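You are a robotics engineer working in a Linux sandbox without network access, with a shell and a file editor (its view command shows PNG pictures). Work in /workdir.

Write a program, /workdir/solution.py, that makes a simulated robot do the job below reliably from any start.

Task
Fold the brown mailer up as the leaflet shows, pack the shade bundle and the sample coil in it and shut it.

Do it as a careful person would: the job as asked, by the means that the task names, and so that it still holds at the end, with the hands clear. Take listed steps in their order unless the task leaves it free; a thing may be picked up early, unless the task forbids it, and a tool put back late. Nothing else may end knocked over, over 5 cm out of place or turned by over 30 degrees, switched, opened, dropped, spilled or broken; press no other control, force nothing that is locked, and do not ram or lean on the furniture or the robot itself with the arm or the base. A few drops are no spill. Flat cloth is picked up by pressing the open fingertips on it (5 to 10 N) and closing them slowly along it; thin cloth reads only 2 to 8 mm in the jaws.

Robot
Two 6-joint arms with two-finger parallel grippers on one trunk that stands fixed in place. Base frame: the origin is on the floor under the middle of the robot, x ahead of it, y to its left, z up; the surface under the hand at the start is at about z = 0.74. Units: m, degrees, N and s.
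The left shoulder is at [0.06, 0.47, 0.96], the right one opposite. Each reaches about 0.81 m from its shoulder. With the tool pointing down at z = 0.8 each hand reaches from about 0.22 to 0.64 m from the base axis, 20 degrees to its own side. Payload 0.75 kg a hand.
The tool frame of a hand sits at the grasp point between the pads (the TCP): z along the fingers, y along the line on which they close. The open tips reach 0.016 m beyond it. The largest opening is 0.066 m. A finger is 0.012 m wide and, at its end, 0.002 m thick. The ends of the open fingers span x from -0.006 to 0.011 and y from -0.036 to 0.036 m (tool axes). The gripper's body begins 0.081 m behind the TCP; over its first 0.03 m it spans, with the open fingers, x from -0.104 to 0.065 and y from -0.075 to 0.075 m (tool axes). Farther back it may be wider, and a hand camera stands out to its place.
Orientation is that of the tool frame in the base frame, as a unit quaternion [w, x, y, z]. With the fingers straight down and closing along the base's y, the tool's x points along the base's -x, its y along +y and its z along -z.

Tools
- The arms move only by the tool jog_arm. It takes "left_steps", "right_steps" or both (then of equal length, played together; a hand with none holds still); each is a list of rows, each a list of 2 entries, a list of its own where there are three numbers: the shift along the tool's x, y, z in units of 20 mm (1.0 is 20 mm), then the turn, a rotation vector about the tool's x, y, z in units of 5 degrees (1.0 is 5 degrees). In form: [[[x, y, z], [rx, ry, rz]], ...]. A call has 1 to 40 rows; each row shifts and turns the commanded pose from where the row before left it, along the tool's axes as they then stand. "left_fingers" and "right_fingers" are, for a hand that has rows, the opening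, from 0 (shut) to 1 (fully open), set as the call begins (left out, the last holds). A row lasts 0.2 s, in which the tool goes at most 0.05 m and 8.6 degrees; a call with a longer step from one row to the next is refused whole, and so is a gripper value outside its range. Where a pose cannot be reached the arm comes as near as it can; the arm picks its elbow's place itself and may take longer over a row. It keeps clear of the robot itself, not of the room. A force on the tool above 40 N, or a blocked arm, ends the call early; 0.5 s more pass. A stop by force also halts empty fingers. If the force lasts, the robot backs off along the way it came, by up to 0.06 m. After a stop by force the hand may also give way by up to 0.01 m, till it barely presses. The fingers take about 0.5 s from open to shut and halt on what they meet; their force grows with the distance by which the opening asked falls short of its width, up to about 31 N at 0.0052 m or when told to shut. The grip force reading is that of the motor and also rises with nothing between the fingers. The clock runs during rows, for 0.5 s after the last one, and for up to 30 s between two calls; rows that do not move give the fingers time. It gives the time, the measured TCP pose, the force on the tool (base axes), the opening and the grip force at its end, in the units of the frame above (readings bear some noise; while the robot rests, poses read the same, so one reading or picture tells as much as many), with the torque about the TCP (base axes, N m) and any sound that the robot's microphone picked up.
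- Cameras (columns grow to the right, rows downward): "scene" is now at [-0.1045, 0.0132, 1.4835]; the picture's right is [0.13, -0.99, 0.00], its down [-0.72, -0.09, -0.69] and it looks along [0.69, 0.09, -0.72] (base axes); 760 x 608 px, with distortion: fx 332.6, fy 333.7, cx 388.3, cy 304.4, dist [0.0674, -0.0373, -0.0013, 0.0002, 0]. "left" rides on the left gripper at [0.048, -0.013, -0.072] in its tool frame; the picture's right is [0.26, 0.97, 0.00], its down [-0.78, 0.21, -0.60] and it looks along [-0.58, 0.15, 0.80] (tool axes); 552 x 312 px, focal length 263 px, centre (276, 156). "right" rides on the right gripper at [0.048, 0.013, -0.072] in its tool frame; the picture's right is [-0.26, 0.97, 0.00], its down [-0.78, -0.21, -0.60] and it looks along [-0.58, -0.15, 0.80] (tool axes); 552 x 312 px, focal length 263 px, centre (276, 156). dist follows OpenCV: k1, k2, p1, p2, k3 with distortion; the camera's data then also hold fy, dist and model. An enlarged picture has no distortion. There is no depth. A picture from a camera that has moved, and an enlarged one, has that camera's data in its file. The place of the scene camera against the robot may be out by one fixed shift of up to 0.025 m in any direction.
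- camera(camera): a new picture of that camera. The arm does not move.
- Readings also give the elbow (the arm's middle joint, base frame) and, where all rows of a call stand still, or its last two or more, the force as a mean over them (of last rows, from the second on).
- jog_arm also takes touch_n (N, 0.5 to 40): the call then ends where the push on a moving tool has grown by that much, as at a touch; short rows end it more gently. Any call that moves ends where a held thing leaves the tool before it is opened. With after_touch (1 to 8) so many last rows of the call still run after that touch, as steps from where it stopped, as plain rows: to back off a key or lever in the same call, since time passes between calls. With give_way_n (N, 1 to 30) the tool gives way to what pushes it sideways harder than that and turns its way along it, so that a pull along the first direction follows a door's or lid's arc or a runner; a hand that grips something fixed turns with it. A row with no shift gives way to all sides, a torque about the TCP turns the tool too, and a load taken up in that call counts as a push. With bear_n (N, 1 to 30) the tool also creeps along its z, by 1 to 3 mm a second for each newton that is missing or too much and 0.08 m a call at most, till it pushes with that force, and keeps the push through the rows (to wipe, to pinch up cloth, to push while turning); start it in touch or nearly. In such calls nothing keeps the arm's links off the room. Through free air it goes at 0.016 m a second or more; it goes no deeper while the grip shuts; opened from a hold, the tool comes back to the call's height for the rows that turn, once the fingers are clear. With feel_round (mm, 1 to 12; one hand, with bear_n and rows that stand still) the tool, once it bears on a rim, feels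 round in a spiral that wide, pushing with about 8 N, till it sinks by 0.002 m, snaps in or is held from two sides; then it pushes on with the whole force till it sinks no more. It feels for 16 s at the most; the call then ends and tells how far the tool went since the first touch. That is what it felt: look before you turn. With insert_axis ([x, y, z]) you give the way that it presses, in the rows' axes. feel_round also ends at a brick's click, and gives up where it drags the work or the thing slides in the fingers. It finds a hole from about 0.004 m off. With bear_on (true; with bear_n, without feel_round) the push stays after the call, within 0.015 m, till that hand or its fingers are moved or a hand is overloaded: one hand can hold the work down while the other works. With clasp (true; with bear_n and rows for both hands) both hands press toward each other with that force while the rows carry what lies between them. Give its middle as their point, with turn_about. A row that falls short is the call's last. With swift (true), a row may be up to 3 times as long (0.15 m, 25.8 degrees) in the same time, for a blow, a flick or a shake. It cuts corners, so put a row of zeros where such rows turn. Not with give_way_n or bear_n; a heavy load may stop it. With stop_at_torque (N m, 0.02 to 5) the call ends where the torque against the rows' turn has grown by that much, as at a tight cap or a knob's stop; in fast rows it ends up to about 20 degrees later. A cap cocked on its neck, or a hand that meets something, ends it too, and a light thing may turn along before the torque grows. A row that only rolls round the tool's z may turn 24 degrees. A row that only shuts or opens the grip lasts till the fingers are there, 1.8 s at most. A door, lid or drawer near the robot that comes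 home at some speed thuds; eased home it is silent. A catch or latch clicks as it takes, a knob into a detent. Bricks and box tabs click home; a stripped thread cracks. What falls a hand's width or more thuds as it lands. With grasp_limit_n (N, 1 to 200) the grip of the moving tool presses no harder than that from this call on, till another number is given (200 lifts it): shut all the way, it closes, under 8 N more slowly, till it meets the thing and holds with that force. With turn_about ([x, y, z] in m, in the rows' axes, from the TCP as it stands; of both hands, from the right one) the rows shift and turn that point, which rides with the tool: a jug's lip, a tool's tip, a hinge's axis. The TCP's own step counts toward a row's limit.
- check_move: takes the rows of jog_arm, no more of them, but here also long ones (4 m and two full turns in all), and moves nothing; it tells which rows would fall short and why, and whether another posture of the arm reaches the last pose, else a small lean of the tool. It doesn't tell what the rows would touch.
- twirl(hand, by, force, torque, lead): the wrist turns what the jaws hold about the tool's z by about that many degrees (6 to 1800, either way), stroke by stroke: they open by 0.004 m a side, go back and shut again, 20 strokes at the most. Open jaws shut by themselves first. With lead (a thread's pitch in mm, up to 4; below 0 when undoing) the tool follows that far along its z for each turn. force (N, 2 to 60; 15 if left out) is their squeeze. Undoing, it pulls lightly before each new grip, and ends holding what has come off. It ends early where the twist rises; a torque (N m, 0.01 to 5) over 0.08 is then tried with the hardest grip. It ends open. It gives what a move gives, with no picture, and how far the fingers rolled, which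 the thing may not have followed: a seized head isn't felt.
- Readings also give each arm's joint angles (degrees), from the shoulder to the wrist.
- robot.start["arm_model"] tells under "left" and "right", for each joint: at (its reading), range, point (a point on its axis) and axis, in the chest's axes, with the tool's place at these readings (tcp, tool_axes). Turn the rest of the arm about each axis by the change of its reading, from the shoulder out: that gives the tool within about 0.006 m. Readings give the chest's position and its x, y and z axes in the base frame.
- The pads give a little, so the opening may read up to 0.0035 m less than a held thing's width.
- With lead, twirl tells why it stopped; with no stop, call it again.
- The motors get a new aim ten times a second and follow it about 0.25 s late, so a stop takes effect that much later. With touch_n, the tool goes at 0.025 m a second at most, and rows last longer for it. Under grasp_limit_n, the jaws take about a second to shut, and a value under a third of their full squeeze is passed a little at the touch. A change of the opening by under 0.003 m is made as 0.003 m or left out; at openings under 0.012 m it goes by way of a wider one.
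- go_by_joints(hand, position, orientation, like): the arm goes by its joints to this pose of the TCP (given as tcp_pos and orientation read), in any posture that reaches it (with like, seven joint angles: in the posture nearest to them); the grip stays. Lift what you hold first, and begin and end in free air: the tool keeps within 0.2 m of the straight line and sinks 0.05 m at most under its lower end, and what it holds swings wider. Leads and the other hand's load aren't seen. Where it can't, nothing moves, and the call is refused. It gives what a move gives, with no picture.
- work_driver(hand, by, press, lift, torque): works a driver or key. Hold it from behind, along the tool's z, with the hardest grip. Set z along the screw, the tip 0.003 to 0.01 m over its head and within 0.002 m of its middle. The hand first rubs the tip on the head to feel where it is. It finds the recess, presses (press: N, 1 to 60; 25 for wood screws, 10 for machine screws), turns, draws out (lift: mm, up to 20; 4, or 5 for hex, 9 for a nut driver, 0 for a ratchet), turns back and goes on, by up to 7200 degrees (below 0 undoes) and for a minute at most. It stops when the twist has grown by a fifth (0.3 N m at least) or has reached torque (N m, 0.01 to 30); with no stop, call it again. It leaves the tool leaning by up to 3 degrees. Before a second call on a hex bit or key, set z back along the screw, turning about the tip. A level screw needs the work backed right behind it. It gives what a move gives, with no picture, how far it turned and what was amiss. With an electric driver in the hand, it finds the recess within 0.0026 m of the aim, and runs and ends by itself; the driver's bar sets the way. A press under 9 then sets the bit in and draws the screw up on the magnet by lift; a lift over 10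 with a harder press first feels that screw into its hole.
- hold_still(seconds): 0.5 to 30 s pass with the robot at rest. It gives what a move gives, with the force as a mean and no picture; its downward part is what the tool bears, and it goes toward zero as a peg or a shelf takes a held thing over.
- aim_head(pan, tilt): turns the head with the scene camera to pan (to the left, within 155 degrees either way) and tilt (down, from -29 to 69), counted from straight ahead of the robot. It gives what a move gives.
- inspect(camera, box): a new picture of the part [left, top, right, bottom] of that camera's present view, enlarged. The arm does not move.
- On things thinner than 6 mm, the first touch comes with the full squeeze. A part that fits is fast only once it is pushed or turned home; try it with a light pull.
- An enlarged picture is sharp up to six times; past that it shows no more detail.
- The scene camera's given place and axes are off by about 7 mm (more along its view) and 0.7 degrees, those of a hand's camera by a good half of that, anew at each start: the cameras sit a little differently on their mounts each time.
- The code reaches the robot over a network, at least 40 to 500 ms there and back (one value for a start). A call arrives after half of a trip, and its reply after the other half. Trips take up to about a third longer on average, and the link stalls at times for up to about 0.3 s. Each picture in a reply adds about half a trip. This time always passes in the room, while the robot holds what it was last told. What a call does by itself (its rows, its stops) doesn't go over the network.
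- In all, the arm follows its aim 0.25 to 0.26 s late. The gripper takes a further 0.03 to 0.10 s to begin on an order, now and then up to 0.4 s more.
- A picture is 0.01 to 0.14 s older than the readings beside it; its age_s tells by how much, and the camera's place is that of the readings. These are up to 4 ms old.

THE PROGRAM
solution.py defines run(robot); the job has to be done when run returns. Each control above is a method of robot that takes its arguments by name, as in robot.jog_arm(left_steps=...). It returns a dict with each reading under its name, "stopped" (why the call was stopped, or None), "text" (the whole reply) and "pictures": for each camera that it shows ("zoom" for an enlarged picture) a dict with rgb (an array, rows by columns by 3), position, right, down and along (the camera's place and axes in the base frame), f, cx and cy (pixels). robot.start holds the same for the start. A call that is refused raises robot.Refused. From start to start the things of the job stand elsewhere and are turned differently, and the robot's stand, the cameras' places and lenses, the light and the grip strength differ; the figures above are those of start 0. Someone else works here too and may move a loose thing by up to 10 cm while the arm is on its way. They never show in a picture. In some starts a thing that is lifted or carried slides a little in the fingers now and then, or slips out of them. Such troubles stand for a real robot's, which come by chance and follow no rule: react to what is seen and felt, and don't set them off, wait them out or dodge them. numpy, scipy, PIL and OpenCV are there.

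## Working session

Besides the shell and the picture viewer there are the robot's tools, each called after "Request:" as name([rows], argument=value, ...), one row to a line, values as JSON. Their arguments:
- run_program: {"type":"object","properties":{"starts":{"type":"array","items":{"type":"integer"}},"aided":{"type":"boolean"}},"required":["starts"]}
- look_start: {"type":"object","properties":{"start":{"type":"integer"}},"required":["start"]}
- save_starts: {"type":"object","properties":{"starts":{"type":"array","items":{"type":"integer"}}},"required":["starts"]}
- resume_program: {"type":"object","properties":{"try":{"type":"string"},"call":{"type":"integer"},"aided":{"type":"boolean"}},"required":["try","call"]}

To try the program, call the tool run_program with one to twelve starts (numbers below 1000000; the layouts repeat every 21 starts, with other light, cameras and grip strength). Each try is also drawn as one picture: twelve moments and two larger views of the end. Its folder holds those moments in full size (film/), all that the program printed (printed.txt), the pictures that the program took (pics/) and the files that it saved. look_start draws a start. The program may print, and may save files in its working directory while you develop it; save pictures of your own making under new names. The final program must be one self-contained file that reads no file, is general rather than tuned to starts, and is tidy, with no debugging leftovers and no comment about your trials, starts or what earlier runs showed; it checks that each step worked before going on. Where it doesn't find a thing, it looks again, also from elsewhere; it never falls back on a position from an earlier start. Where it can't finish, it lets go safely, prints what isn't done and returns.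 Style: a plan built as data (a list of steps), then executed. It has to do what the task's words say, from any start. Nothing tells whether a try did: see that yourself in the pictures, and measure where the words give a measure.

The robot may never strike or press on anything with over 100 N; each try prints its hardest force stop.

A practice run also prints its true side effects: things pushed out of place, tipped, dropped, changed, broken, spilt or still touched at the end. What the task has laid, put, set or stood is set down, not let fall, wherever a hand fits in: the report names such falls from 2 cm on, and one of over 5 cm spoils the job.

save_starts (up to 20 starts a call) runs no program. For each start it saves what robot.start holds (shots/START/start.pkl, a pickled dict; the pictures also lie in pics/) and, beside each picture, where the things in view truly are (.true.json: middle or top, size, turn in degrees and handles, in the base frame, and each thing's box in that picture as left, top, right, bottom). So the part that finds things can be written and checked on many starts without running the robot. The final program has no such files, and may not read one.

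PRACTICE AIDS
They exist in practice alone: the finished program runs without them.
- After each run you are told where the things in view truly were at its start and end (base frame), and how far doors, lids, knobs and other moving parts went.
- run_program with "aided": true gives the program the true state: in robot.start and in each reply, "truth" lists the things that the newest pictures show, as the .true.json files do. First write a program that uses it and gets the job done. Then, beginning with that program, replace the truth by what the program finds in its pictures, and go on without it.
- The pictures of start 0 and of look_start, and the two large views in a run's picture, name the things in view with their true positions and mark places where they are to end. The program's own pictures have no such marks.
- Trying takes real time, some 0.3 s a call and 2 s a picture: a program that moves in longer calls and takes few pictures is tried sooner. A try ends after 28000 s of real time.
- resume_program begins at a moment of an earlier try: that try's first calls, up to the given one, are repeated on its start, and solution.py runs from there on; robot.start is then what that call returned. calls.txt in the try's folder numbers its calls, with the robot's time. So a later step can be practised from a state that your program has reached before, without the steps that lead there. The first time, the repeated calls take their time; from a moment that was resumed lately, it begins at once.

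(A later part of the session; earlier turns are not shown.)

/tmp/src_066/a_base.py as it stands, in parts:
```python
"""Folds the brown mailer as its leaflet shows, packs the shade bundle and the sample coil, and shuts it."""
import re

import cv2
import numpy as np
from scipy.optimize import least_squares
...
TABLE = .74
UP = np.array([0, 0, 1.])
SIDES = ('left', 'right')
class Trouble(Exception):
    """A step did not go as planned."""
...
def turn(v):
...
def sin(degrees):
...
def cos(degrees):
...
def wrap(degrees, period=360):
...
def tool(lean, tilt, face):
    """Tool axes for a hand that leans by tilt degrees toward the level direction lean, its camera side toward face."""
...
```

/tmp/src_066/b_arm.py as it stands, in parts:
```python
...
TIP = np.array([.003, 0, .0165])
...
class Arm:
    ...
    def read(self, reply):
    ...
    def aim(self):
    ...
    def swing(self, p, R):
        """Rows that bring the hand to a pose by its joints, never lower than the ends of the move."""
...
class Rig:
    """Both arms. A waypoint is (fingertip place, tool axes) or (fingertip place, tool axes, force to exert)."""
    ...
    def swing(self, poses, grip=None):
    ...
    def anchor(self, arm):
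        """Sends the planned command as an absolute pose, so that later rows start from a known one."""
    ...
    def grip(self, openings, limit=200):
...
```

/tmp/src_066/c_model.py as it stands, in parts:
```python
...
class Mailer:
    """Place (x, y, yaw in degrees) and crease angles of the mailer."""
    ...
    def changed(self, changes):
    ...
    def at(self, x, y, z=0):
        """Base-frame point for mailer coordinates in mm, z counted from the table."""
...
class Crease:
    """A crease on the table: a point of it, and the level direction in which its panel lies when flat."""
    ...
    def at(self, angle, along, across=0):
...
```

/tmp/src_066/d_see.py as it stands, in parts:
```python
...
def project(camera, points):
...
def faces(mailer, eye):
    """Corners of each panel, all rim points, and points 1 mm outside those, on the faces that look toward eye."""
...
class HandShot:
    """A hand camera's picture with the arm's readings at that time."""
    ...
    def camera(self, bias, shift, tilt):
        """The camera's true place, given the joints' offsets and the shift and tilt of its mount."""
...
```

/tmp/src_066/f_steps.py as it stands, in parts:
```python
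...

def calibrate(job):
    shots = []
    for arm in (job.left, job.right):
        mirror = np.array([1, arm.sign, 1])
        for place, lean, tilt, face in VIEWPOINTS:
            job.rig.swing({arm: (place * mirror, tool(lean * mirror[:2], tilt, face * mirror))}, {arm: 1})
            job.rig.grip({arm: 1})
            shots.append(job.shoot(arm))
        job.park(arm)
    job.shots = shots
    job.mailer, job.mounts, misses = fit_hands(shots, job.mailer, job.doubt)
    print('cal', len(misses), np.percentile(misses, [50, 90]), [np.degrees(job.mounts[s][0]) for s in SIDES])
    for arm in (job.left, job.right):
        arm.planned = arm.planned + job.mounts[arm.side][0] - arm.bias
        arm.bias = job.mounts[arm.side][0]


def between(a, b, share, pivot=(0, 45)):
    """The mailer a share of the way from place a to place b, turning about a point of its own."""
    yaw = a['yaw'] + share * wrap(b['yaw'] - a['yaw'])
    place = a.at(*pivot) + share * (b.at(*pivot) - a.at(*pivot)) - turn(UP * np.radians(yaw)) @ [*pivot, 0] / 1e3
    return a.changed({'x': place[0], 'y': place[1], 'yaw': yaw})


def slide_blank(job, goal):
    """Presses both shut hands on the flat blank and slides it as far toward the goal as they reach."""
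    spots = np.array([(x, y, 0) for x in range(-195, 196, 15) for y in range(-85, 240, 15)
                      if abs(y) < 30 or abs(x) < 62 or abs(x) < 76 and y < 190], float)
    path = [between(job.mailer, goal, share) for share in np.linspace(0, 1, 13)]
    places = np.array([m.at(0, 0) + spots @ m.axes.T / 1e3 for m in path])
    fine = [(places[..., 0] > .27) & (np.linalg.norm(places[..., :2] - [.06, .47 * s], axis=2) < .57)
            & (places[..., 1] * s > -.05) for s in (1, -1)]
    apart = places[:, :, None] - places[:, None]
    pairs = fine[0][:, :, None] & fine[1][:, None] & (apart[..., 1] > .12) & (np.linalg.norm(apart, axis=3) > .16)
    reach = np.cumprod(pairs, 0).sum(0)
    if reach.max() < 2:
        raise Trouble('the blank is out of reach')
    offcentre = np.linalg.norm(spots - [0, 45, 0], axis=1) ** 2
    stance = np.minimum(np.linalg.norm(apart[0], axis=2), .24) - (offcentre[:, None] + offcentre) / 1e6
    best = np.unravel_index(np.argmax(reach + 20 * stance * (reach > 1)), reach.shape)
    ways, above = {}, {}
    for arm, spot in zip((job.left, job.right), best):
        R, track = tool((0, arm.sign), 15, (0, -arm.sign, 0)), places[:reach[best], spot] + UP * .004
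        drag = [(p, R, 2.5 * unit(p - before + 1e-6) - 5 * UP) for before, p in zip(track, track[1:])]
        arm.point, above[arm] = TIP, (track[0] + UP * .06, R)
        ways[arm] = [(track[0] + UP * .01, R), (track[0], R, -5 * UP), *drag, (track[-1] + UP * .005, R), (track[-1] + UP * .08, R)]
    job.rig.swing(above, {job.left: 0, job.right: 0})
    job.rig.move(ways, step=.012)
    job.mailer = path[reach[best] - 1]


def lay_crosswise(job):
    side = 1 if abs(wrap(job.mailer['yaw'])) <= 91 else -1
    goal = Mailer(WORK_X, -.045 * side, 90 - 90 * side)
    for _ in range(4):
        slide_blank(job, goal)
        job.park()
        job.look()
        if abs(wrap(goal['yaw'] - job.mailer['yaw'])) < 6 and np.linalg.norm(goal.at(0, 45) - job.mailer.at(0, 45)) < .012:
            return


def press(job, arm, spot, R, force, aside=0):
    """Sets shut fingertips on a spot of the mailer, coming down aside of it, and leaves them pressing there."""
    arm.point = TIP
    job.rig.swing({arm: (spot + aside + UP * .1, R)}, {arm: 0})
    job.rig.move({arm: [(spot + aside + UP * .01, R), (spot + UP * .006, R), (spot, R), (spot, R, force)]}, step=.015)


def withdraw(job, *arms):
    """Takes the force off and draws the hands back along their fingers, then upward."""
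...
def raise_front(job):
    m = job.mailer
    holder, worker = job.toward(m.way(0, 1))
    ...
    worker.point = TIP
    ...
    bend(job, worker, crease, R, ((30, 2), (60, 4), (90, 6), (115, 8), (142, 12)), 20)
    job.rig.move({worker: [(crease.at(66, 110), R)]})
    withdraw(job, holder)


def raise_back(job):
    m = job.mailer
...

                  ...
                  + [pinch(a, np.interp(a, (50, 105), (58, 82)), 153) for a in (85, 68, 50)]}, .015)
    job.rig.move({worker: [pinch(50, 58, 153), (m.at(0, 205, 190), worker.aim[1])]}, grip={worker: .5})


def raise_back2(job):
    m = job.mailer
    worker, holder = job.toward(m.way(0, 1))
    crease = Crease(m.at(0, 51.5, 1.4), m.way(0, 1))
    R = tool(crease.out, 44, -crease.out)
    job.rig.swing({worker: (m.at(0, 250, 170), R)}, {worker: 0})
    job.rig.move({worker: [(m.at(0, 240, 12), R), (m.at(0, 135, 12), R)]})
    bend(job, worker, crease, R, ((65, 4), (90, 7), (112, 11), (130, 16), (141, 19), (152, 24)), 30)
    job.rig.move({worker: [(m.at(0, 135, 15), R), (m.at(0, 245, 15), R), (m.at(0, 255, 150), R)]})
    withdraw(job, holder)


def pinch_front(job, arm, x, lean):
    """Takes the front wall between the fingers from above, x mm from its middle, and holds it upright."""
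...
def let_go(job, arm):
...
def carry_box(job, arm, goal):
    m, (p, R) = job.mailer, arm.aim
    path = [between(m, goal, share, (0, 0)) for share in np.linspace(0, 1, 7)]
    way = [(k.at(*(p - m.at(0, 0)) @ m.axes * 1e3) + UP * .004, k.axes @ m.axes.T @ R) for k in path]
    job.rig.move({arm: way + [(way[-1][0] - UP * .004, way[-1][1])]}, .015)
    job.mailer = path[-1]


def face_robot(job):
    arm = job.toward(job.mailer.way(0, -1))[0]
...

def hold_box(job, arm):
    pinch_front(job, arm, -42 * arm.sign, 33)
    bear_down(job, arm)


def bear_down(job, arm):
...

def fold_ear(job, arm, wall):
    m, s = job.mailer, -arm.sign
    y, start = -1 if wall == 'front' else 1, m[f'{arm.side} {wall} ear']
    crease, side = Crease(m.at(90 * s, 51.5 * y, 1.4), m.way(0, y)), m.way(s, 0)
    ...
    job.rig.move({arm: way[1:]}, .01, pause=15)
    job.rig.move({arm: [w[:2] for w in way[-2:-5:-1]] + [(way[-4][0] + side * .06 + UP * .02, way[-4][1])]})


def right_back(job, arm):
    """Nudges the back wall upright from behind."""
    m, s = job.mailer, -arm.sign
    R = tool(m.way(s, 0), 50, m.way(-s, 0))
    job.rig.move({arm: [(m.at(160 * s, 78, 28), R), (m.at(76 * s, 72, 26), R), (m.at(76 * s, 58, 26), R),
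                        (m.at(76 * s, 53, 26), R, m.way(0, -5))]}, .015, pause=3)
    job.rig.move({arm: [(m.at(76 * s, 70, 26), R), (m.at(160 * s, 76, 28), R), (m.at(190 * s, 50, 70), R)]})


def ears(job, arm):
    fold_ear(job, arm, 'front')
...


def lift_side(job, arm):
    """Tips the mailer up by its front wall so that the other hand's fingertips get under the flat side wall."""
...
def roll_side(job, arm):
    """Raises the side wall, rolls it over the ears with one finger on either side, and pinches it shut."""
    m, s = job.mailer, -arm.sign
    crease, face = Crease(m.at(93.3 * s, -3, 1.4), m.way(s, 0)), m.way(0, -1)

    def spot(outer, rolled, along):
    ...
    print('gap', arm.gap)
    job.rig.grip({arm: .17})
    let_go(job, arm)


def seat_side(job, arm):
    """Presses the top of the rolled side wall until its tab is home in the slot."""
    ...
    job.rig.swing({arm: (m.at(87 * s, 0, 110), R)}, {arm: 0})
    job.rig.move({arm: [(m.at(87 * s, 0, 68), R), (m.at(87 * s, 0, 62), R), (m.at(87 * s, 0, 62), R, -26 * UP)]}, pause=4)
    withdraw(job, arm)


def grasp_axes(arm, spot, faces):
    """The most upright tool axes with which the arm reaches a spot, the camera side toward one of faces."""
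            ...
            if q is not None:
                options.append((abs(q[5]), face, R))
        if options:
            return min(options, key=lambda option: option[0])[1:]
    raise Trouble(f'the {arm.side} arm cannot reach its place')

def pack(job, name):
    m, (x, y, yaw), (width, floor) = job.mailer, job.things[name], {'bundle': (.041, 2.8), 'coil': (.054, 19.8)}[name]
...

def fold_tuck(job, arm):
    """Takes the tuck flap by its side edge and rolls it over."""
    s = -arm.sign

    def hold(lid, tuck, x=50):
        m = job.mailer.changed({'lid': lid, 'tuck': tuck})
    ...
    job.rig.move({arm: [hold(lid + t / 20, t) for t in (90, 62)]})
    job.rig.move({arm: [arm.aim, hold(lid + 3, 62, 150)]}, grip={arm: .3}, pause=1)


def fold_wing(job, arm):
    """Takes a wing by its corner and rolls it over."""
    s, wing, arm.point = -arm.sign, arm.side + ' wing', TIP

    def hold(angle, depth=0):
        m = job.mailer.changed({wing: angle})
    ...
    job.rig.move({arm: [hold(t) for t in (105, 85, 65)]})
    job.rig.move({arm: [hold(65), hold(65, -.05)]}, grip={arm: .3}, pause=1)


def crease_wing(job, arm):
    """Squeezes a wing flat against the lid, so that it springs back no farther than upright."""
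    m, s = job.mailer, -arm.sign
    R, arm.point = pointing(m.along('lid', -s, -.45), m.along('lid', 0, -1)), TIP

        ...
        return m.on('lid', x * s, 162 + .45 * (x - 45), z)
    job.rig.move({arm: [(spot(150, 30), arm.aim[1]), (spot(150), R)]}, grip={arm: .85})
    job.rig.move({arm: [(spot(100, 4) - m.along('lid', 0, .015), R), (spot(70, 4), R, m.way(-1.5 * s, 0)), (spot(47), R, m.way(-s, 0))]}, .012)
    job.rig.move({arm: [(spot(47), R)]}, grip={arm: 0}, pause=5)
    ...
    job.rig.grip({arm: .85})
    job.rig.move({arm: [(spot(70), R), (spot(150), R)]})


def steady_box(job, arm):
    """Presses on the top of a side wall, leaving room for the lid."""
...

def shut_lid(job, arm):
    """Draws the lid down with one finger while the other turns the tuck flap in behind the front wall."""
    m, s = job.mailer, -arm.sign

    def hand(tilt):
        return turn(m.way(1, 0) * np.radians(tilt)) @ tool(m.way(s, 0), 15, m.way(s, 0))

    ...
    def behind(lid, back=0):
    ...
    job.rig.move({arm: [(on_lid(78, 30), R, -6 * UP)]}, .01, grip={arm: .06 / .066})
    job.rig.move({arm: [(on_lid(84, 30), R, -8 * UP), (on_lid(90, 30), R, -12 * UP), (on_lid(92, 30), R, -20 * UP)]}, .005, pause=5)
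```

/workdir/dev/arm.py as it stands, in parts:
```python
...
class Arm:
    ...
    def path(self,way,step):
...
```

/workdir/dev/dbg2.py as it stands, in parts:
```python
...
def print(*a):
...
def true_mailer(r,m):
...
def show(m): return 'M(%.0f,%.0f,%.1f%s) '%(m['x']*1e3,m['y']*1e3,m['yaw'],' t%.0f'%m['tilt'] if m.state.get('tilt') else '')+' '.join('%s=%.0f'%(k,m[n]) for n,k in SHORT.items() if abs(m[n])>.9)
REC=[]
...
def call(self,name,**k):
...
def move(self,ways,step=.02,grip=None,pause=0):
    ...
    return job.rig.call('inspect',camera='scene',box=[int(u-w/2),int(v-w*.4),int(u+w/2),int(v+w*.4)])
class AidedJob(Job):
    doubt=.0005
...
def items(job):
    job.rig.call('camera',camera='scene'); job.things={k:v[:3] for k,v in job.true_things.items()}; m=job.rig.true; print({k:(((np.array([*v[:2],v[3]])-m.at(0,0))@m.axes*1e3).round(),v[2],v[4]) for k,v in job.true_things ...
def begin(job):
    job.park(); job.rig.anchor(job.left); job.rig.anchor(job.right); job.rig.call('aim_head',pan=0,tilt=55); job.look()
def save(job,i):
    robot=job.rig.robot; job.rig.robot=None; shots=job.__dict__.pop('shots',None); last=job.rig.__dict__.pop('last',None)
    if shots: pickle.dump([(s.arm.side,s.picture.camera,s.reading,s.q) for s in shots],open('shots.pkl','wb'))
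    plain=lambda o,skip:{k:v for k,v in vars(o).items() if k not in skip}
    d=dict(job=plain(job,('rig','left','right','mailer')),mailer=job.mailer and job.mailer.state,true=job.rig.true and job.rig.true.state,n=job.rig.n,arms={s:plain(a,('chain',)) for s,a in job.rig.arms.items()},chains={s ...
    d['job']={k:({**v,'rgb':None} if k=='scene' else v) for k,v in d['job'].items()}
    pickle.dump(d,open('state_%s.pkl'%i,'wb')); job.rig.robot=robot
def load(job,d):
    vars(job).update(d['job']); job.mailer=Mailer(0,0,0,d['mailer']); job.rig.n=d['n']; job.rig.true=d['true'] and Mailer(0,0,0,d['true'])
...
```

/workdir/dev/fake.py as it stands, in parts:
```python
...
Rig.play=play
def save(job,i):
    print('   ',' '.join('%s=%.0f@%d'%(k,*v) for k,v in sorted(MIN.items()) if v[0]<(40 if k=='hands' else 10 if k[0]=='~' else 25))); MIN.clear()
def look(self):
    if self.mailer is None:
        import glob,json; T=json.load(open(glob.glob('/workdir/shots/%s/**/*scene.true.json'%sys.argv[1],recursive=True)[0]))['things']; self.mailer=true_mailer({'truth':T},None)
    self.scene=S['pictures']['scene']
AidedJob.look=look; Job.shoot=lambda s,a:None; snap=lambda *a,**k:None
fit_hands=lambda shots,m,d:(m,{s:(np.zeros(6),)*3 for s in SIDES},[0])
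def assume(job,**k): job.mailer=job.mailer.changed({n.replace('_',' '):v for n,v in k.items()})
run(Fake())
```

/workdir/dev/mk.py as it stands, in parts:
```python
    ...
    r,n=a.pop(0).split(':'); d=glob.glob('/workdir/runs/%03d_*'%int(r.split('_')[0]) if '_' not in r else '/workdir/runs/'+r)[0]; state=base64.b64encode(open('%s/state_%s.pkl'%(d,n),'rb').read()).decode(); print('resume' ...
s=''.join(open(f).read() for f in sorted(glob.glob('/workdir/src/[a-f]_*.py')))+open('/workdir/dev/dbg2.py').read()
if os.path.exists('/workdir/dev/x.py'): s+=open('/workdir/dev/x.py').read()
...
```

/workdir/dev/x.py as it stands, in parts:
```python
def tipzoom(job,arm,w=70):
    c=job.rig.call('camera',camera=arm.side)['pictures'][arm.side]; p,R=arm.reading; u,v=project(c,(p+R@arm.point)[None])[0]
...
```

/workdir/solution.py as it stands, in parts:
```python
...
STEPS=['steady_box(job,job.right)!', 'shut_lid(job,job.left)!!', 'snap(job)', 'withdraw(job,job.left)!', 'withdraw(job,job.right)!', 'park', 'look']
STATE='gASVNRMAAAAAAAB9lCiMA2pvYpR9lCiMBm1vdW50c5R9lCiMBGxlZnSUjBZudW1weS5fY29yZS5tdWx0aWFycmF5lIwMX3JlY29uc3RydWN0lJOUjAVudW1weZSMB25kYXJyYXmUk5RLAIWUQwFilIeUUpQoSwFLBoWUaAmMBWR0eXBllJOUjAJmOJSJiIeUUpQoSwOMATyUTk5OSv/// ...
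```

```bash
cd /workdir; cat > src/e_job.py <<'E'
# ---------------------------------------------------------------- the job

WORK_X, BOX_X = .36, .365


class Job:
    """The robot together with what it knows of the mailer and the goods."""

    def __init__(self, robot):
        self.rig = Rig(robot)
        self.left, self.right = (self.rig.arms[side] for side in SIDES)
        self.mailer = self.mounts = self.holder = None
        self.done, self.busy = set(), set()

    def toward(self, way):
        """The arm on the side to which a direction points, then the other one."""
        return (self.left, self.right) if way[1] > 0 else (self.right, self.left)

    def other(self, arm):
        return self.left if arm is self.right else self.right

    def expect(self, angles):
        self.mailer = self.mailer.changed(angles)

    def park(self, *arms, aside=.33):
        poses = {arm: ((.33, aside * arm.sign, .97), tool((0, arm.sign), 10, (0, -arm.sign, 0)))
                 for arm in arms or (self.left, self.right) if arm is not self.holder}
        for arm in poses:
            arm.point = TIP
        poses = {arm: pose for arm, pose in poses.items() if np.linalg.norm(arm.aim[0] - pose[0]) > .01}
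        if poses:
            self.rig.swing(poses)

    def shoot(self, arm):
        return HandShot(arm, self.rig.call('camera', camera=arm.side)['pictures'][arm.side])

    def zoom(self, middle, width):
        """An enlarged scene picture of a region that is width metres wide around a point."""
        u, v = project(self.scene, np.array(middle, float))
        half = self.scene['f'] * width / 2 / np.linalg.norm(middle - self.scene['position'])
        box = [int(k) for k in (u - half, v - .8 * half, u + half, v + .8 * half)]
        return self.rig.call('inspect', camera='scene', box=box)['pictures']['zoom']


E
python3 - <<'E'
s=open('/workdir/src/f_steps.py').read()
def rep(a,b,n=1):
    global s
    assert s.count(a)>=1,a
    s=s.replace(a,b)
rep('''    place = a.at(*pivot) + share * (b.at(*pivot) - a.at(*pivot)) - turn''','''    place = a.at(*pivot) + min(1, lead * share) * (b.at(*pivot) - a.at(*pivot)) - turn''')
rep('def between(a, b, share, pivot=(0, 45)):','def between(a, b, share, pivot=(0, 45), lead=2):')
rep('between(m, goal, share, (0, 0))','between(m, goal, share, (0, 0), 1)')
rep('def slide_blank(job, goal):','''def crosswise(mailer):
    """The nearer of the two places where the blank lies with its lid toward one arm and its front toward the other."""
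    side = 1 if abs(wrap(mailer['yaw'])) <= 90 else -1
    return Mailer(WORK_X, -.045 * side, 90 - 90 * side)


def slide_blank(job):''')
rep('path = [between(job.mailer, goal, share) for share in np.linspace(0, 1, 13)]','path = [between(job.mailer, crosswise(job.mailer), share) for share in np.linspace(0, 1, 13)]')
a=s.index('def lay_crosswise'); b=s.index('def press(')
s=s[:a]+s[b:]
rep('''    job.rig.move({worker: [(crease.at(66, 110), R)]})
    withdraw(job, holder)
''','''    job.rig.move({worker: [(crease.at(66, 110), R)]})
    withdraw(job, holder)
    job.expect({'front': 84})
''')
rep('def raise_back(job):','def lift_back(job):')
rep('''grip={worker: .5})


def raise_back2(job):
    m = job.mailer
    worker, holder = job.toward(m.way(0, 1))
    crease = Crease(m.at(0, 51.5, 1.4), m.way(0, 1))
''','''grip={worker: .5})
    withdraw(job, holder)
    job.expect({'front': 70, 'back': 42})


def raise_back(job):
    m = job.mailer
    worker, holder = job.toward(m.way(0, 1))
    crease = Crease(m.at(0, 51.5, 1.4), m.way(0, 1))
    press(job, holder, m.at(0, -17, 3), tool(-crease.out, 22, crease.out), m.way(0, 5, -22), m.way(0, .025))
''')
rep('''(m.at(0, 255, 150), R)]})
    withdraw(job, holder)
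''','''(m.at(0, 255, 150), R)]})
    withdraw(job, holder)
    job.expect({'back': 89, 'lid': -38, 'left back ear': -36, 'right back ear': -36})
''')
rep('''    job.mailer = path[-1]


def face_robot''','''    job.mailer = path[-1].changed({'front': max(m['front'], 84)})


def face_robot''')
rep('''def hold_box(job, arm):
    pinch_front(job, arm, -42 * arm.sign, 33)
    bear_down(job, arm)
''','''def hands_off(job):
    if job.holder:
        arm, job.holder = job.holder, None
        let_go(job, arm)
        job.park(arm)
        job.look()


def hold_box(job, arm):
    """Has the arm hold the mailer down by its front wall, if it does not do so yet."""
    if job.holder is not arm:
        hands_off(job)
        pinch_front(job, arm, -42 * arm.sign, 33)
        bear_down(job, arm)
        job.holder = arm
        job.expect({'front': 89})
        job.look()
''')
rep('''def fold_ear(job, arm, wall):
''','''def fold_ear(job, arm, wall):
    hold_box(job, job.other(arm))
''')
rep('''way[-4][1])]})
''','''way[-4][1])]})
    job.expect({f'{arm.side} {wall} ear': 90})
''')
rep('''    """Nudges the back wall upright from behind."""
    m, s = job.mailer, -arm.sign
    R = tool(m.way(s, 0), 50, m.way(-s, 0))
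    job.rig.move({arm: [(m.at(160 * s, 78, 28), R),''','''    """Nudges the back wall upright from behind."""
    hold_box(job, job.other(arm))
    m, s = job.mailer, -arm.sign
    R, arm.point = tool(m.way(s, 0), 50, m.way(-s, 0)), TIP
    job.rig.swing({arm: (m.at(200 * s, 70, 70), R)}, {arm: 0})
    job.rig.move({arm: [(m.at(160 * s, 78, 28), R),''')
rep('''(m.at(190 * s, 50, 70), R)]})
''','''(m.at(190 * s, 50, 70), R)]})
    job.expect({'back': 87})
''')
a=s.index('def ears('); b=s.index('def lift_side(')
s=s[:a]+s[b:]
rep('''and pinches it shut."""
''','''and pinches it shut."""
    hold_box(job, job.other(arm))
    lift_side(job, arm)
''')
rep('''    job.rig.grip({arm: .17})
    let_go(job, arm)
''','''    job.rig.grip({arm: .17})
    let_go(job, arm)
    job.expect({f'{arm.side} {panel}': angle for panel, angle in
                (('outer', 90), ('top', 79), ('inner', 101), ('front ear', 90), ('back ear', 90))})
''')
rep('''-26 * UP)]}, pause=4)
    withdraw(job, arm)
''','''-26 * UP)]}, pause=4)
    withdraw(job, arm)
    job.expect({arm.side + ' top': 90, arm.side + ' inner': 90})
''')
a=s.index('def pack(job, name):'); b=s.index('def fold_tuck')
s=s[:a]+'''def pick_up(job, name, place):
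    """Grasps the bundle or the coil, after a close look at it, and lifts it just off the table."""
    arm = job.toward(place)[0]
    for _ in range(4):
        spot, way = np.array([*place[:2], TABLE + .007]), np.array([cos(place[2]), sin(place[2]), 0])
        R, arm.point = grasp_axes(arm, spot, (way, -way) if name == 'bundle' else ((0, -arm.sign, 0), (-1, 0, 0))), TIP
        job.rig.swing({arm: (spot + UP * .1 + R[:, 0] * .03, R)}, {arm: 1})
        seen = job.find_near(arm, name)
        if seen is None:
            raise Trouble(f'the {name} is not where it was seen')
        moved, place = np.linalg.norm(np.subtract(seen, place)[:2]), seen
        if moved < .025:
            break
    spot = np.array([*place[:2], TABLE + .007])
    if name == 'bundle':
        R = turn(UP * np.radians(wrap(place[2] - np.degrees(np.arctan2(way[1], way[0])), 180))) @ R
    job.rig.move({arm: [(spot + UP * .03, R), (spot, R)]}, .015)
    job.rig.grip({arm: 0}, 14)
    print('gap', arm.gap)
    job.rig.move({arm: [(spot + UP * .012, R)]})
    return arm


def set_down(job, arm, spot, R):
    job.rig.move({arm: [(spot + UP * .008, R)]})
    job.rig.move({arm: [(spot, R, -2 * UP)]}, .005)
    job.rig.grip({arm: (arm.gap + .006) / .066})


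def room_at(mailer, places):
    """How far each place is from where the blank and the hands will sweep."""
    rims = np.vstack([faces(between(mailer, crosswise(mailer), share), UP * 2)[1][::3, :2] for share in np.linspace(0, 1, 13)])
    offset = np.abs(places - [WORK_X, 0])
    return np.min([np.linalg.norm(places[:, None] - rims, axis=2).min(1) - .01, np.linalg.norm(offset, axis=1) - .26,
                   np.max(offset - [.09, .39], 1)], 0)


def make_room(job, name):
    place, radius = job.find(name), {'bundle': .06, 'coil': .03}[name]
    places = np.array([place[:2]] + [(x, y * np.sign(place[1])) for x in np.arange(.48, .57, .01) for y in np.arange(.28, .41, .01)])
    room = room_at(job.mailer, places) - radius
    if room[0] < 0:
        best = places[np.argmax(np.minimum(room, .02) - .02 * np.linalg.norm(places - places[0], axis=1))]
        arm = pick_up(job, name, place)
        spot, R = np.array([*best, TABLE + .007]), arm.aim[1]
        set_down(job, arm, spot, R)
        job.rig.move({arm: [(spot + UP * .06, R)]})
    job.done.add('room for ' + name)


def pack(job, name):
    hands_off(job)
    m, floor = job.mailer, {'bundle': 2.8, 'coil': 19.8}[name]
    arm = pick_up(job, name, job.find(name))
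    R = tool(m.way(0, -1), 4, m.way(arm.sign, 0))
    job.rig.swing({arm: (m.at(-260 * arm.sign, -20, 22), R)})
    job.rig.move({arm: [(m.at(-190 * arm.sign, -15, 24), R), (m.at(-180 * arm.sign, -15, 82), R), (m.at(0, -5, 82), R), (m.at(0, 1, 75), R)]})
    set_down(job, arm, m.at(0, 1, floor + 7), R)
    job.rig.move({arm: [(m.at(0, 0, 75), R), (m.at(0, -25, 130), R), (m.at(-200 * arm.sign, -40, 150), R)]})
    job.done.add('packed ' + name)


'''+s[b:]
rep("options.append((abs(q[5]), face, R))","options.append((abs(q[5]), R))")
rep("option[0])[1:]","option[0])[1]")
rep('''rolls it over."""
    s = -arm.sign
''','''rolls it over."""
    hold_box(job, job.other(arm))
    s = -arm.sign
''')
rep('''grip={arm: .3}, pause=1)


def fold_wing(job, arm):
    """Takes a wing by its corner and rolls it over."""
''','''grip={arm: .3}, pause=1)
    job.expect({'tuck': 62})


def fold_wing(job, arm):
    """Takes a wing by its corner and rolls it over."""
    hold_box(job, job.other(arm))
''')
rep('''hold(65, -.05)]}, grip={arm: .3}, pause=1)
''','''hold(65, -.05)]}, grip={arm: .3}, pause=1)
    job.expect({wing: 65})
''')
rep('''no farther than upright."""
''','''no farther than upright."""
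    hold_box(job, job.other(arm))
''')
rep('''    job.rig.move({arm: [(spot(150, 30), arm.aim[1]), (spot(150), R)]}, grip={arm: .85})
''','''    job.rig.swing({arm: (spot(150), R)}, {arm: .85})
''')
rep('''[(spot(70), R), (spot(150), R)]})
''','''[(spot(70), R), (spot(150), R)]})
    job.expect({arm.side + ' wing': 95})
''')
a=s.index('def steady_box'); b=s.index('def shut_lid')
s=s[:a]+s[b:]
rep('''behind the front wall."""
    m, s = job.mailer, -arm.sign
''','''behind the front wall."""
    hands_off(job)
    m, s = job.mailer, -arm.sign
    press(job, job.other(arm), m.at(-91 * s, 10, 62), tool(m.way(-s, 0), 42, m.way(0, -1)), -18 * UP)
''')
rep('''-20 * UP)]}, .005, pause=5)
''','''-20 * UP)]}, .005, pause=5)
    job.rig.call('hold_still', seconds=10)
    withdraw(job, job.left, job.right)
    job.expect({'lid': 90, 'tuck': 90})
''')
open('/workdir/src/f_steps.py','w').write(s+'\n')
E
cat > src/g_plan.py <<'E'
# ---------------------------------------------------------------- the plan

Step = namedtuple('Step', 'goal act details done panels tries', defaults=((), 3))


def lies_at(mailer, goal, metres, degrees):
    return np.linalg.norm(mailer.at(0, 25) - goal.at(0, 25)) < metres and abs(wrap(mailer['yaw'] - goal['yaw'])) < degrees


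def make_plan(job):
    """The steps in the leaflet's order. Each names what it achieves, how that is checked, and the panels that it turns."""
    left, right = job.left, job.right

    def past(panel, angle):
        return lambda: job.mailer[panel] > angle

    def noted(fact):
        return lambda: fact in job.done

    def rolled(arm):
        return all(job.mailer[f'{arm.side} {panel}'] > angle for panel, angle in (('outer', 80), ('top', 65), ('inner', 75)))
    plan = [Step('find the blank', begin, (), lambda: job.mailer is not None, None),
            Step('calibrate the arms', calibrate, (), lambda: job.mounts is not None)]
    plan += [Step(f'move the {name} out of the way', make_room, (name,), noted('room for ' + name), None) for name in ('bundle', 'coil')]
    plan += [
        Step('lay the blank crosswise', slide_blank, (),
             lambda: job.mailer['front'] > 30 or lies_at(job.mailer, crosswise(job.mailer), .012, 6), (), 6),
        Step('fold up the front wall', raise_front, (), past('front', 55), ('front',)),
        Step('lift the back wall', lift_back, (), past('back', 30), ('front', 'back', 'lid', 'tuck')),
        Step('fold up the back wall', raise_back, (), past('back', 68), ('back', 'lid', 'left back ear', 'right back ear')),
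        Step('turn the mailer to face the robot', face_robot, (), lambda: lies_at(job.mailer, Mailer(BOX_X, 0, -90), .025, 8))]
    for arm in (left, right):
        plan += [Step(f'fold in the {arm.side} {wall} ear', fold_ear, (arm, wall), past(f'{arm.side} {wall} ear', 70),
                      (f'{arm.side} {wall} ear',)) for wall in ('front', 'back')]
    plan += [Step('set the back wall upright', right_back, (right,), lambda: job.mailer['back'] > 84 or rolled(right), ('back',))]
    for arm in (right, left):
        wall = tuple(f'{arm.side} {panel}' for panel in ('outer', 'top', 'inner'))
        plan += [Step(f'roll the {arm.side} side wall over', roll_side, (arm,), partial(rolled, arm), wall),
                 Step(f'lock the {arm.side} side wall', seat_side, (arm,), past(wall[1], 84), wall)]
    plan += [Step(f'pack the {name}', pack, (name,), noted('packed ' + name)) for name in ('bundle', 'coil')]
    plan += [Step('fold the tuck flap', fold_tuck, (right,), past('tuck', 50), ('tuck',))]
    for arm in (right, left):
        wing = arm.side + ' wing'
        plan += [Step(f'fold the {wing}', fold_wing, (arm,), past(wing, 50), (wing,)),
                 Step(f'crease the {wing}', crease_wing, (arm,), past(wing, 87), (wing,))]
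    return plan + [Step('shut the lid', shut_lid, (left,), past('lid', 86), ('lid', 'tuck'))]


def carry_out(job, step):
    step.act(job, *step.details)
    if step.panels is not None:
        job.park()
        job.look(*step.panels)


def run(robot):
    job = Job(robot)
    plan, tries = make_plan(job), Counter()
    while True:
        step = next((step for step in plan if not step.done()), None)
        if step is None or tries[step.goal] == step.tries:
            break
        tries[step.goal] += 1
        carry_out(job, step)
E
python3 - <<'E'
s=open('/workdir/src/a_base.py').read()
s=s.replace("import re\n","import re\nfrom collections import Counter, namedtuple\nfrom functools import partial\n")
open('/workdir/src/a_base.py','w').write(s)
s=open('/workdir/src/f_steps.py').read()
s=s.replace('''def calibrate(job):''','''def begin(job):
    job.park()
    for arm in (job.left, job.right):
        job.rig.anchor(arm)
    job.rig.call('aim_head', pan=0, tilt=55)
    job.scene = job.rig.call('camera', camera='scene')['pictures']['scene']
    job.find_blank()


def calibrate(job):''')
open('/workdir/src/f_steps.py','w').write(s)
s=open('/workdir/dev/dbg2.py').read()
a=s.index('class AidedJob'); b=s.index('def save(')
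s=s[:a]+'''LOOKS=[]
def keep(kind,job,cam,**k):
    LOOKS.append(dict(kind=kind,n=job.rig.n,step=getattr(job,'goal',''),camera={**cam,'rgb':cv2.imencode('.png',cam['rgb'])[1]},true=job.rig.true and job.rig.true.state,things=dict(getattr(job,'true_things',{})),guess=job.mailer and job.mailer.state,**k))
class AidedJob(Job):
    doubt=.0005
    def find_blank(self):
        keep('scene',self,self.scene); c=self.zoom((.38,0,TABLE),.8); keep('blank',self,c); self.mailer=self.rig.true
    def look(self,*panels):
        c=self.zoom(self.mailer.at(0,40,30),.58); keep('look',self,c,panels=panels)
        self.mailer=self.rig.true; print('[%d] look'%self.rig.n,show(self.mailer))
    def find(self,name):
        self.park(aside=.48); c=self.zoom((.45,.33 if name=='coil' else -.33,TABLE),.55); keep('find',self,c,name=name); print('  find',name,np.round(self.true_things[name],3).tolist()); return self.true_things[name][:3]
    def find_near(self,arm,name):
        s=self.shoot(arm); keep('near',self,s.camera(*self.mounts[arm.side]),name=name); print('  near',name,np.round(self.true_things[name],3).tolist()); return self.true_things[name][:3]
'''+s[b:]
a=s.index('def save('); b=s.index('def tipzoom')
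s=s[:a]+'''def save(job,i):
    shots=job.__dict__.pop('shots',None)
    if shots: pickle.dump([(s.arm.side,s.picture.camera,s.reading,s.q) for s in shots],open('shots.pkl','wb'))
    plain=lambda o,skip:{k:v for k,v in vars(o).items() if k not in skip}
    d=dict(job=plain(job,('rig','left','right','mailer','holder')),holder=job.holder and job.holder.side,mailer=job.mailer and job.mailer.state,true=job.rig.true and job.rig.true.state,n=job.rig.n,arms={s:plain(a,('chain',)) for s,a in job.rig.arms.items()},chains={s:vars(a.chain) for s,a in job.rig.arms.items()})
    d['job']={k:({**v,'rgb':None} if k=='scene' else v) for k,v in d['job'].items()}
    pickle.dump(d,open('state_%s.pkl'%i,'wb'))
def load(job,d):
    vars(job).update(d['job']); job.mailer=Mailer(0,0,0,d['mailer']); job.rig.n=d['n']; job.rig.true=d['true'] and Mailer(0,0,0,d['true']); job.holder=job.rig.arms.get(d.get('holder'))
    for s,a in job.rig.arms.items(): vars(a).update(d['arms'][s]); vars(a.chain).update(d['chains'][s])
_carry=carry_out
class Enough(BaseException): pass
def carry_out(job,step):
    if any(s.startswith('until:') and s[6:] in step.goal for s in STEPS): raise Enough
    job.goal=step.goal; print('==',job.rig.n,step.goal); job.rig.verbose=max([0]+[s.count('!') for s in STEPS if s.startswith('v:') and s[2:].strip('!') in step.goal])
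    _carry(job,step); save(job,job.rig.n)
_run=run
def run(robot):
    global Job
    job=AidedJob(robot); job.rig.job=job; job.rig.n=0; job.rig.true=None; Job=lambda r:job
    if STATE: load(job,pickle.loads(base64.b64decode(STATE)))
    try:
        for s in STEPS:
            if s=='plan': _run(robot)
            elif not s.startswith(('until:','v:')):
                job.rig.verbose=s.count('!'); s=s.strip('!'); print('==',s); eval(s if '(' in s else s+'(job)',{**globals(),'job':job}); save(job,job.rig.n); print('   saved',job.rig.n)
    except Enough: print('enough',job.rig.n)
    except Exception: print(traceback.format_exc()[-500:])
    pickle.dump(REC,open('rec.pkl','wb')); pickle.dump(LOOKS,open('looks.pkl','wb'))
    if not hasattr(robot,'fake'): robot.aim_head(pan=150,tilt=0); robot.camera(camera='scene')
'''+s[b:]
open('/workdir/dev/dbg2.py','w').write(s)
s=open('/workdir/dev/fake.py').read()
a=s.index('def look(self):'); b=s.index('fit_hands=')
s=s[:a]+'''import glob,json
TT=json.load(open(glob.glob('/workdir/shots/%s/**/*scene.true.json'%sys.argv[1],recursive=True)[0]))['things']; PL={t['name'].split()[1]:(*t['centre'][:2],t['yaw']) for t in TT if t['name'] in('shade bundle','sample coil')}
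def find_blank(self): self.mailer=true_mailer({'truth':TT},None)
def find(self,name): self.park(aside=.48); self.last=name; return PL[name]
_sd=set_down
def set_down(job,arm,spot,R): _sd(job,arm,spot,R); PL[job.last]=(*spot[:2],PL[job.last][2]); print('    put',(spot*1e3).round())
AidedJob.look=lambda *a:None; AidedJob.find_blank=find_blank; AidedJob.find=find; AidedJob.find_near=lambda s,a,n:PL[n]; Job.shoot=lambda s,a:None; snap=lambda *a,**k:None
'''+s[b:]
open('/workdir/dev/fake.py','w').write(s)
E
sed -i 's/\[a-f\]_/[a-g]_/' dev/mk.py; python3 dev/mk.py plan; time python3 dev/fake.py 1 | cut -c1-200
```

```text
== plan
Traceback (most recent call last):
  File "solution.py", line 1215, in run
  File "<string>", line 1, in <module>
NameError: name 'plan' is not defined. Did you mean: 'play'?
Traceback (most recent call last):
  File "<stdin>", line 33, in <module>
ValueError: substring not found

real	0m1.221s
user	0m0.888s
sys	0m0.178s
```

```bash
cd /workdir; python3 - <<'E'
s=open('/workdir/dev/dbg2.py').read()
a=s.index('class AidedJob')
s=s[:a]+'''LOOKS=[]
def keep(kind,job,cam,**k):
    LOOKS.append(dict(kind=kind,n=job.rig.n,step=getattr(job,'goal',''),camera={**cam,'rgb':cv2.imencode('.png',cam['rgb'])[1]},true=job.rig.true and job.rig.true.state,things=dict(getattr(job,'true_things',{})),guess=job.mailer and job.mailer.state,**k))
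class AidedJob(Job):
    doubt=.0005
    def find_blank(self):
        keep('scene',self,self.scene); c=self.zoom(np.array((.38,0,TABLE)),.8); keep('blank',self,c); self.mailer=self.rig.true
    def look(self,*panels):
        c=self.zoom(self.mailer.at(0,40,30),.58); keep('look',self,c,panels=panels)
        self.mailer=self.rig.true; print('[%d] look'%self.rig.n,show(self.mailer))
    def find(self,name):
        self.park(aside=.48); c=self.zoom(np.array((.45,.33 if name=='coil' else -.33,TABLE)),.55); keep('find',self,c,name=name); print('  find',name,self.true_things[name]); return self.true_things[name][:3]
    def find_near(self,arm,name):
        s=self.shoot(arm); keep('near',self,s.camera(*self.mounts[arm.side]),name=name); print('  near',name,self.true_things[name]); return self.true_things[name][:3]
def save(job,i):
    shots=job.__dict__.pop('shots',None)
    if shots: pickle.dump([(s.arm.side,s.picture.camera,s.reading,s.q) for s in shots],open('shots.pkl','wb'))
    plain=lambda o,skip:{k:v for k,v in vars(o).items() if k not in skip}
    d=dict(job=plain(job,('rig','left','right','mailer','holder')),holder=job.holder and job.holder.side,mailer=job.mailer and job.mailer.state,true=job.rig.true and job.rig.true.state,n=job.rig.n,arms={s:plain(a,('chain',)) for s,a in job.rig.arms.items()},chains={s:vars(a.chain) for s,a in job.rig.arms.items()})
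    d['job']={k:({**v,'rgb':None} if k=='scene' else v) for k,v in d['job'].items()}
    pickle.dump(d,open('state_%s.pkl'%i,'wb'))
def load(job,d):
    vars(job).update(d['job']); job.mailer=Mailer(0,0,0,d['mailer']); job.rig.n=d['n']; job.rig.true=d['true'] and Mailer(0,0,0,d['true']); job.holder=job.rig.arms.get(d.get('holder'))
    for s,a in job.rig.arms.items(): vars(a).update(d['arms'][s]); vars(a.chain).update(d['chains'][s])
_carry=carry_out
class Enough(BaseException): pass
def carry_out(job,step):
    if any(s.startswith('until:') and s[6:] in step.goal for s in STEPS): raise Enough
    job.goal=step.goal; print('==',job.rig.n,step.goal); job.rig.verbose=max([0]+[s.count('!') for s in STEPS if s.startswith('v:') and s[2:].strip('!') in step.goal])
    _carry(job,step); save(job,job.rig.n)
_run=run
def run(robot):
    global Job
    job=AidedJob(robot); job.rig.job=job; job.rig.n=0; job.rig.true=None; Job=lambda r:job
    if STATE: load(job,pickle.loads(base64.b64decode(STATE)))
    try:
        for s in STEPS:
            if s=='plan': _run(robot)
            elif not s.startswith(('until:','v:')):
                job.rig.verbose=s.count('!'); s=s.strip('!'); print('==',s); eval(s if '(' in s else s+'(job)',{**globals(),'job':job}); save(job,job.rig.n); print('   saved',job.rig.n)
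    except Enough: print('enough',job.rig.n)
    except Exception: print(traceback.format_exc()[-500:])
    pickle.dump(REC,open('rec.pkl','wb')); pickle.dump(LOOKS,open('looks.pkl','wb'))
    if not hasattr(robot,'fake'): robot.aim_head(pan=150,tilt=0); robot.camera(camera='scene')
'''
open('/workdir/dev/dbg2.py','w').write(s)
s=open('/workdir/dev/fake.py').read()
a=s.index('def look(self):'); b=s.index('fit_hands=')
s=s[:a]+'''import glob,json
TT=json.load(open(glob.glob('/workdir/shots/%s/**/*scene.true.json'%sys.argv[1],recursive=True)[0]))['things']; PL={t['name'].split()[1]:(*t['centre'][:2],t['yaw']) for t in TT if t['name'] in('shade bundle','sample coil')}
def find_blank(self): self.mailer=true_mailer({'truth':TT},None)
def find(self,name): self.park(aside=.48); self.last=name; return PL[name]
_sd=set_down
def set_down(job,arm,spot,R): _sd(job,arm,spot,R); PL[job.last]=(*spot[:2],PL[job.last][2]); print('    put',(spot*1e3).round())
AidedJob.look=lambda *a:None; AidedJob.find_blank=find_blank; AidedJob.find=find; AidedJob.find_near=lambda s,a,n:PL[n]; Job.shoot=lambda s,a:None; snap=lambda *a,**k:None
'''+s[b:]
open('/workdir/dev/fake.py','w').write(s)
E
python3 dev/mk.py plan; time python3 dev/fake.py 1 | cut -c1-200
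```

```text
== 0 find the blank
    
== 5 calibrate the arms
cal 1 [0. 0.] [array([0., 0., 0., 0., 0., 0.]), array([0., 0., 0., 0., 0., 0.])]
    
== 31 move the bundle out of the way
gap 0.0
    put [ 530. -300.  747.]
    leafR=-47@40
== 40 move the coil out of the way
gap 0.0
    put [500. 310. 747.]
    leafL=-16@49 leafR=-43@41
== 49 lay the blank crosswise
    leafL=-10@50 lim2r=22@51
== 52 fold up the front wall
True
    hands=-0@58 lim2l=21@57 tableR=14@54
== 65 lift the back wall
True
    lim2r=24@75
== 78 fold up the back wall
    hands=21@83 tableR=17@82
== 88 turn the mailer to face the robot
    lim2l=18@93 lim6l=22@95
== 96 fold in the left front ear
    J5r=24@98 tableL=16@103
== 106 fold in the left back ear
    J5l=23@109 J5r=24@107 lim2l=24@108 tableL=17@108
== 111 fold in the right front ear
    J5l=24@119 J5r=24@112 tableR=16@121
== 124 fold in the right back ear
    J5l=24@125 J5r=23@127 lim2r=24@126 tableR=17@126
== 129 roll the right side wall over
gap 0.0
    J5l=24@134 hands=37@144 tableR=22@132
== 151 lock the right side wall
    J5l=24@152
== 155 roll the left side wall over
gap 0.0
    J5l=24@156 J5r=24@168 hands=37@178 tableL=22@166
== 185 lock the left side wall
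    J5r=24@186
== 189 pack the bundle
gap 0.0
    put [366.  -0. 750.]
    J5r=24@190 leafR=-47@197 lim2r=16@201 lim6r=24@203
== 204 pack the coil
gap 0.0
    put [366.  -0. 767.]
    leafL=-16@207 lim2l=18@213 lim6l=24@215
== 216 fold the tuck flap
    J5l=24@221 leafR=24@223 lim2r=21@223
== 228 fold the right wing
    J5l=24@229 J5r=22@232 hands=31@232 leafR=-0@229 lim2r=9@232
== 235 crease the right wing
0.0
    J5l=24@236 leafR=-8@242 lim2r=20@237
== 242 fold the left wing
    J5l=22@254 J5r=24@250 hands=31@254 leafL=-0@251 lim2l=9@254
== 257 crease the left wing
0.0
    J5r=24@258 leafL=-8@264 lim2l=20@259
== 264 shut the lid
    J5r=24@265 hands=30@281 lim2l=15@271
real	0m9.668s
user	0m9.673s
sys	0m0.131s
```

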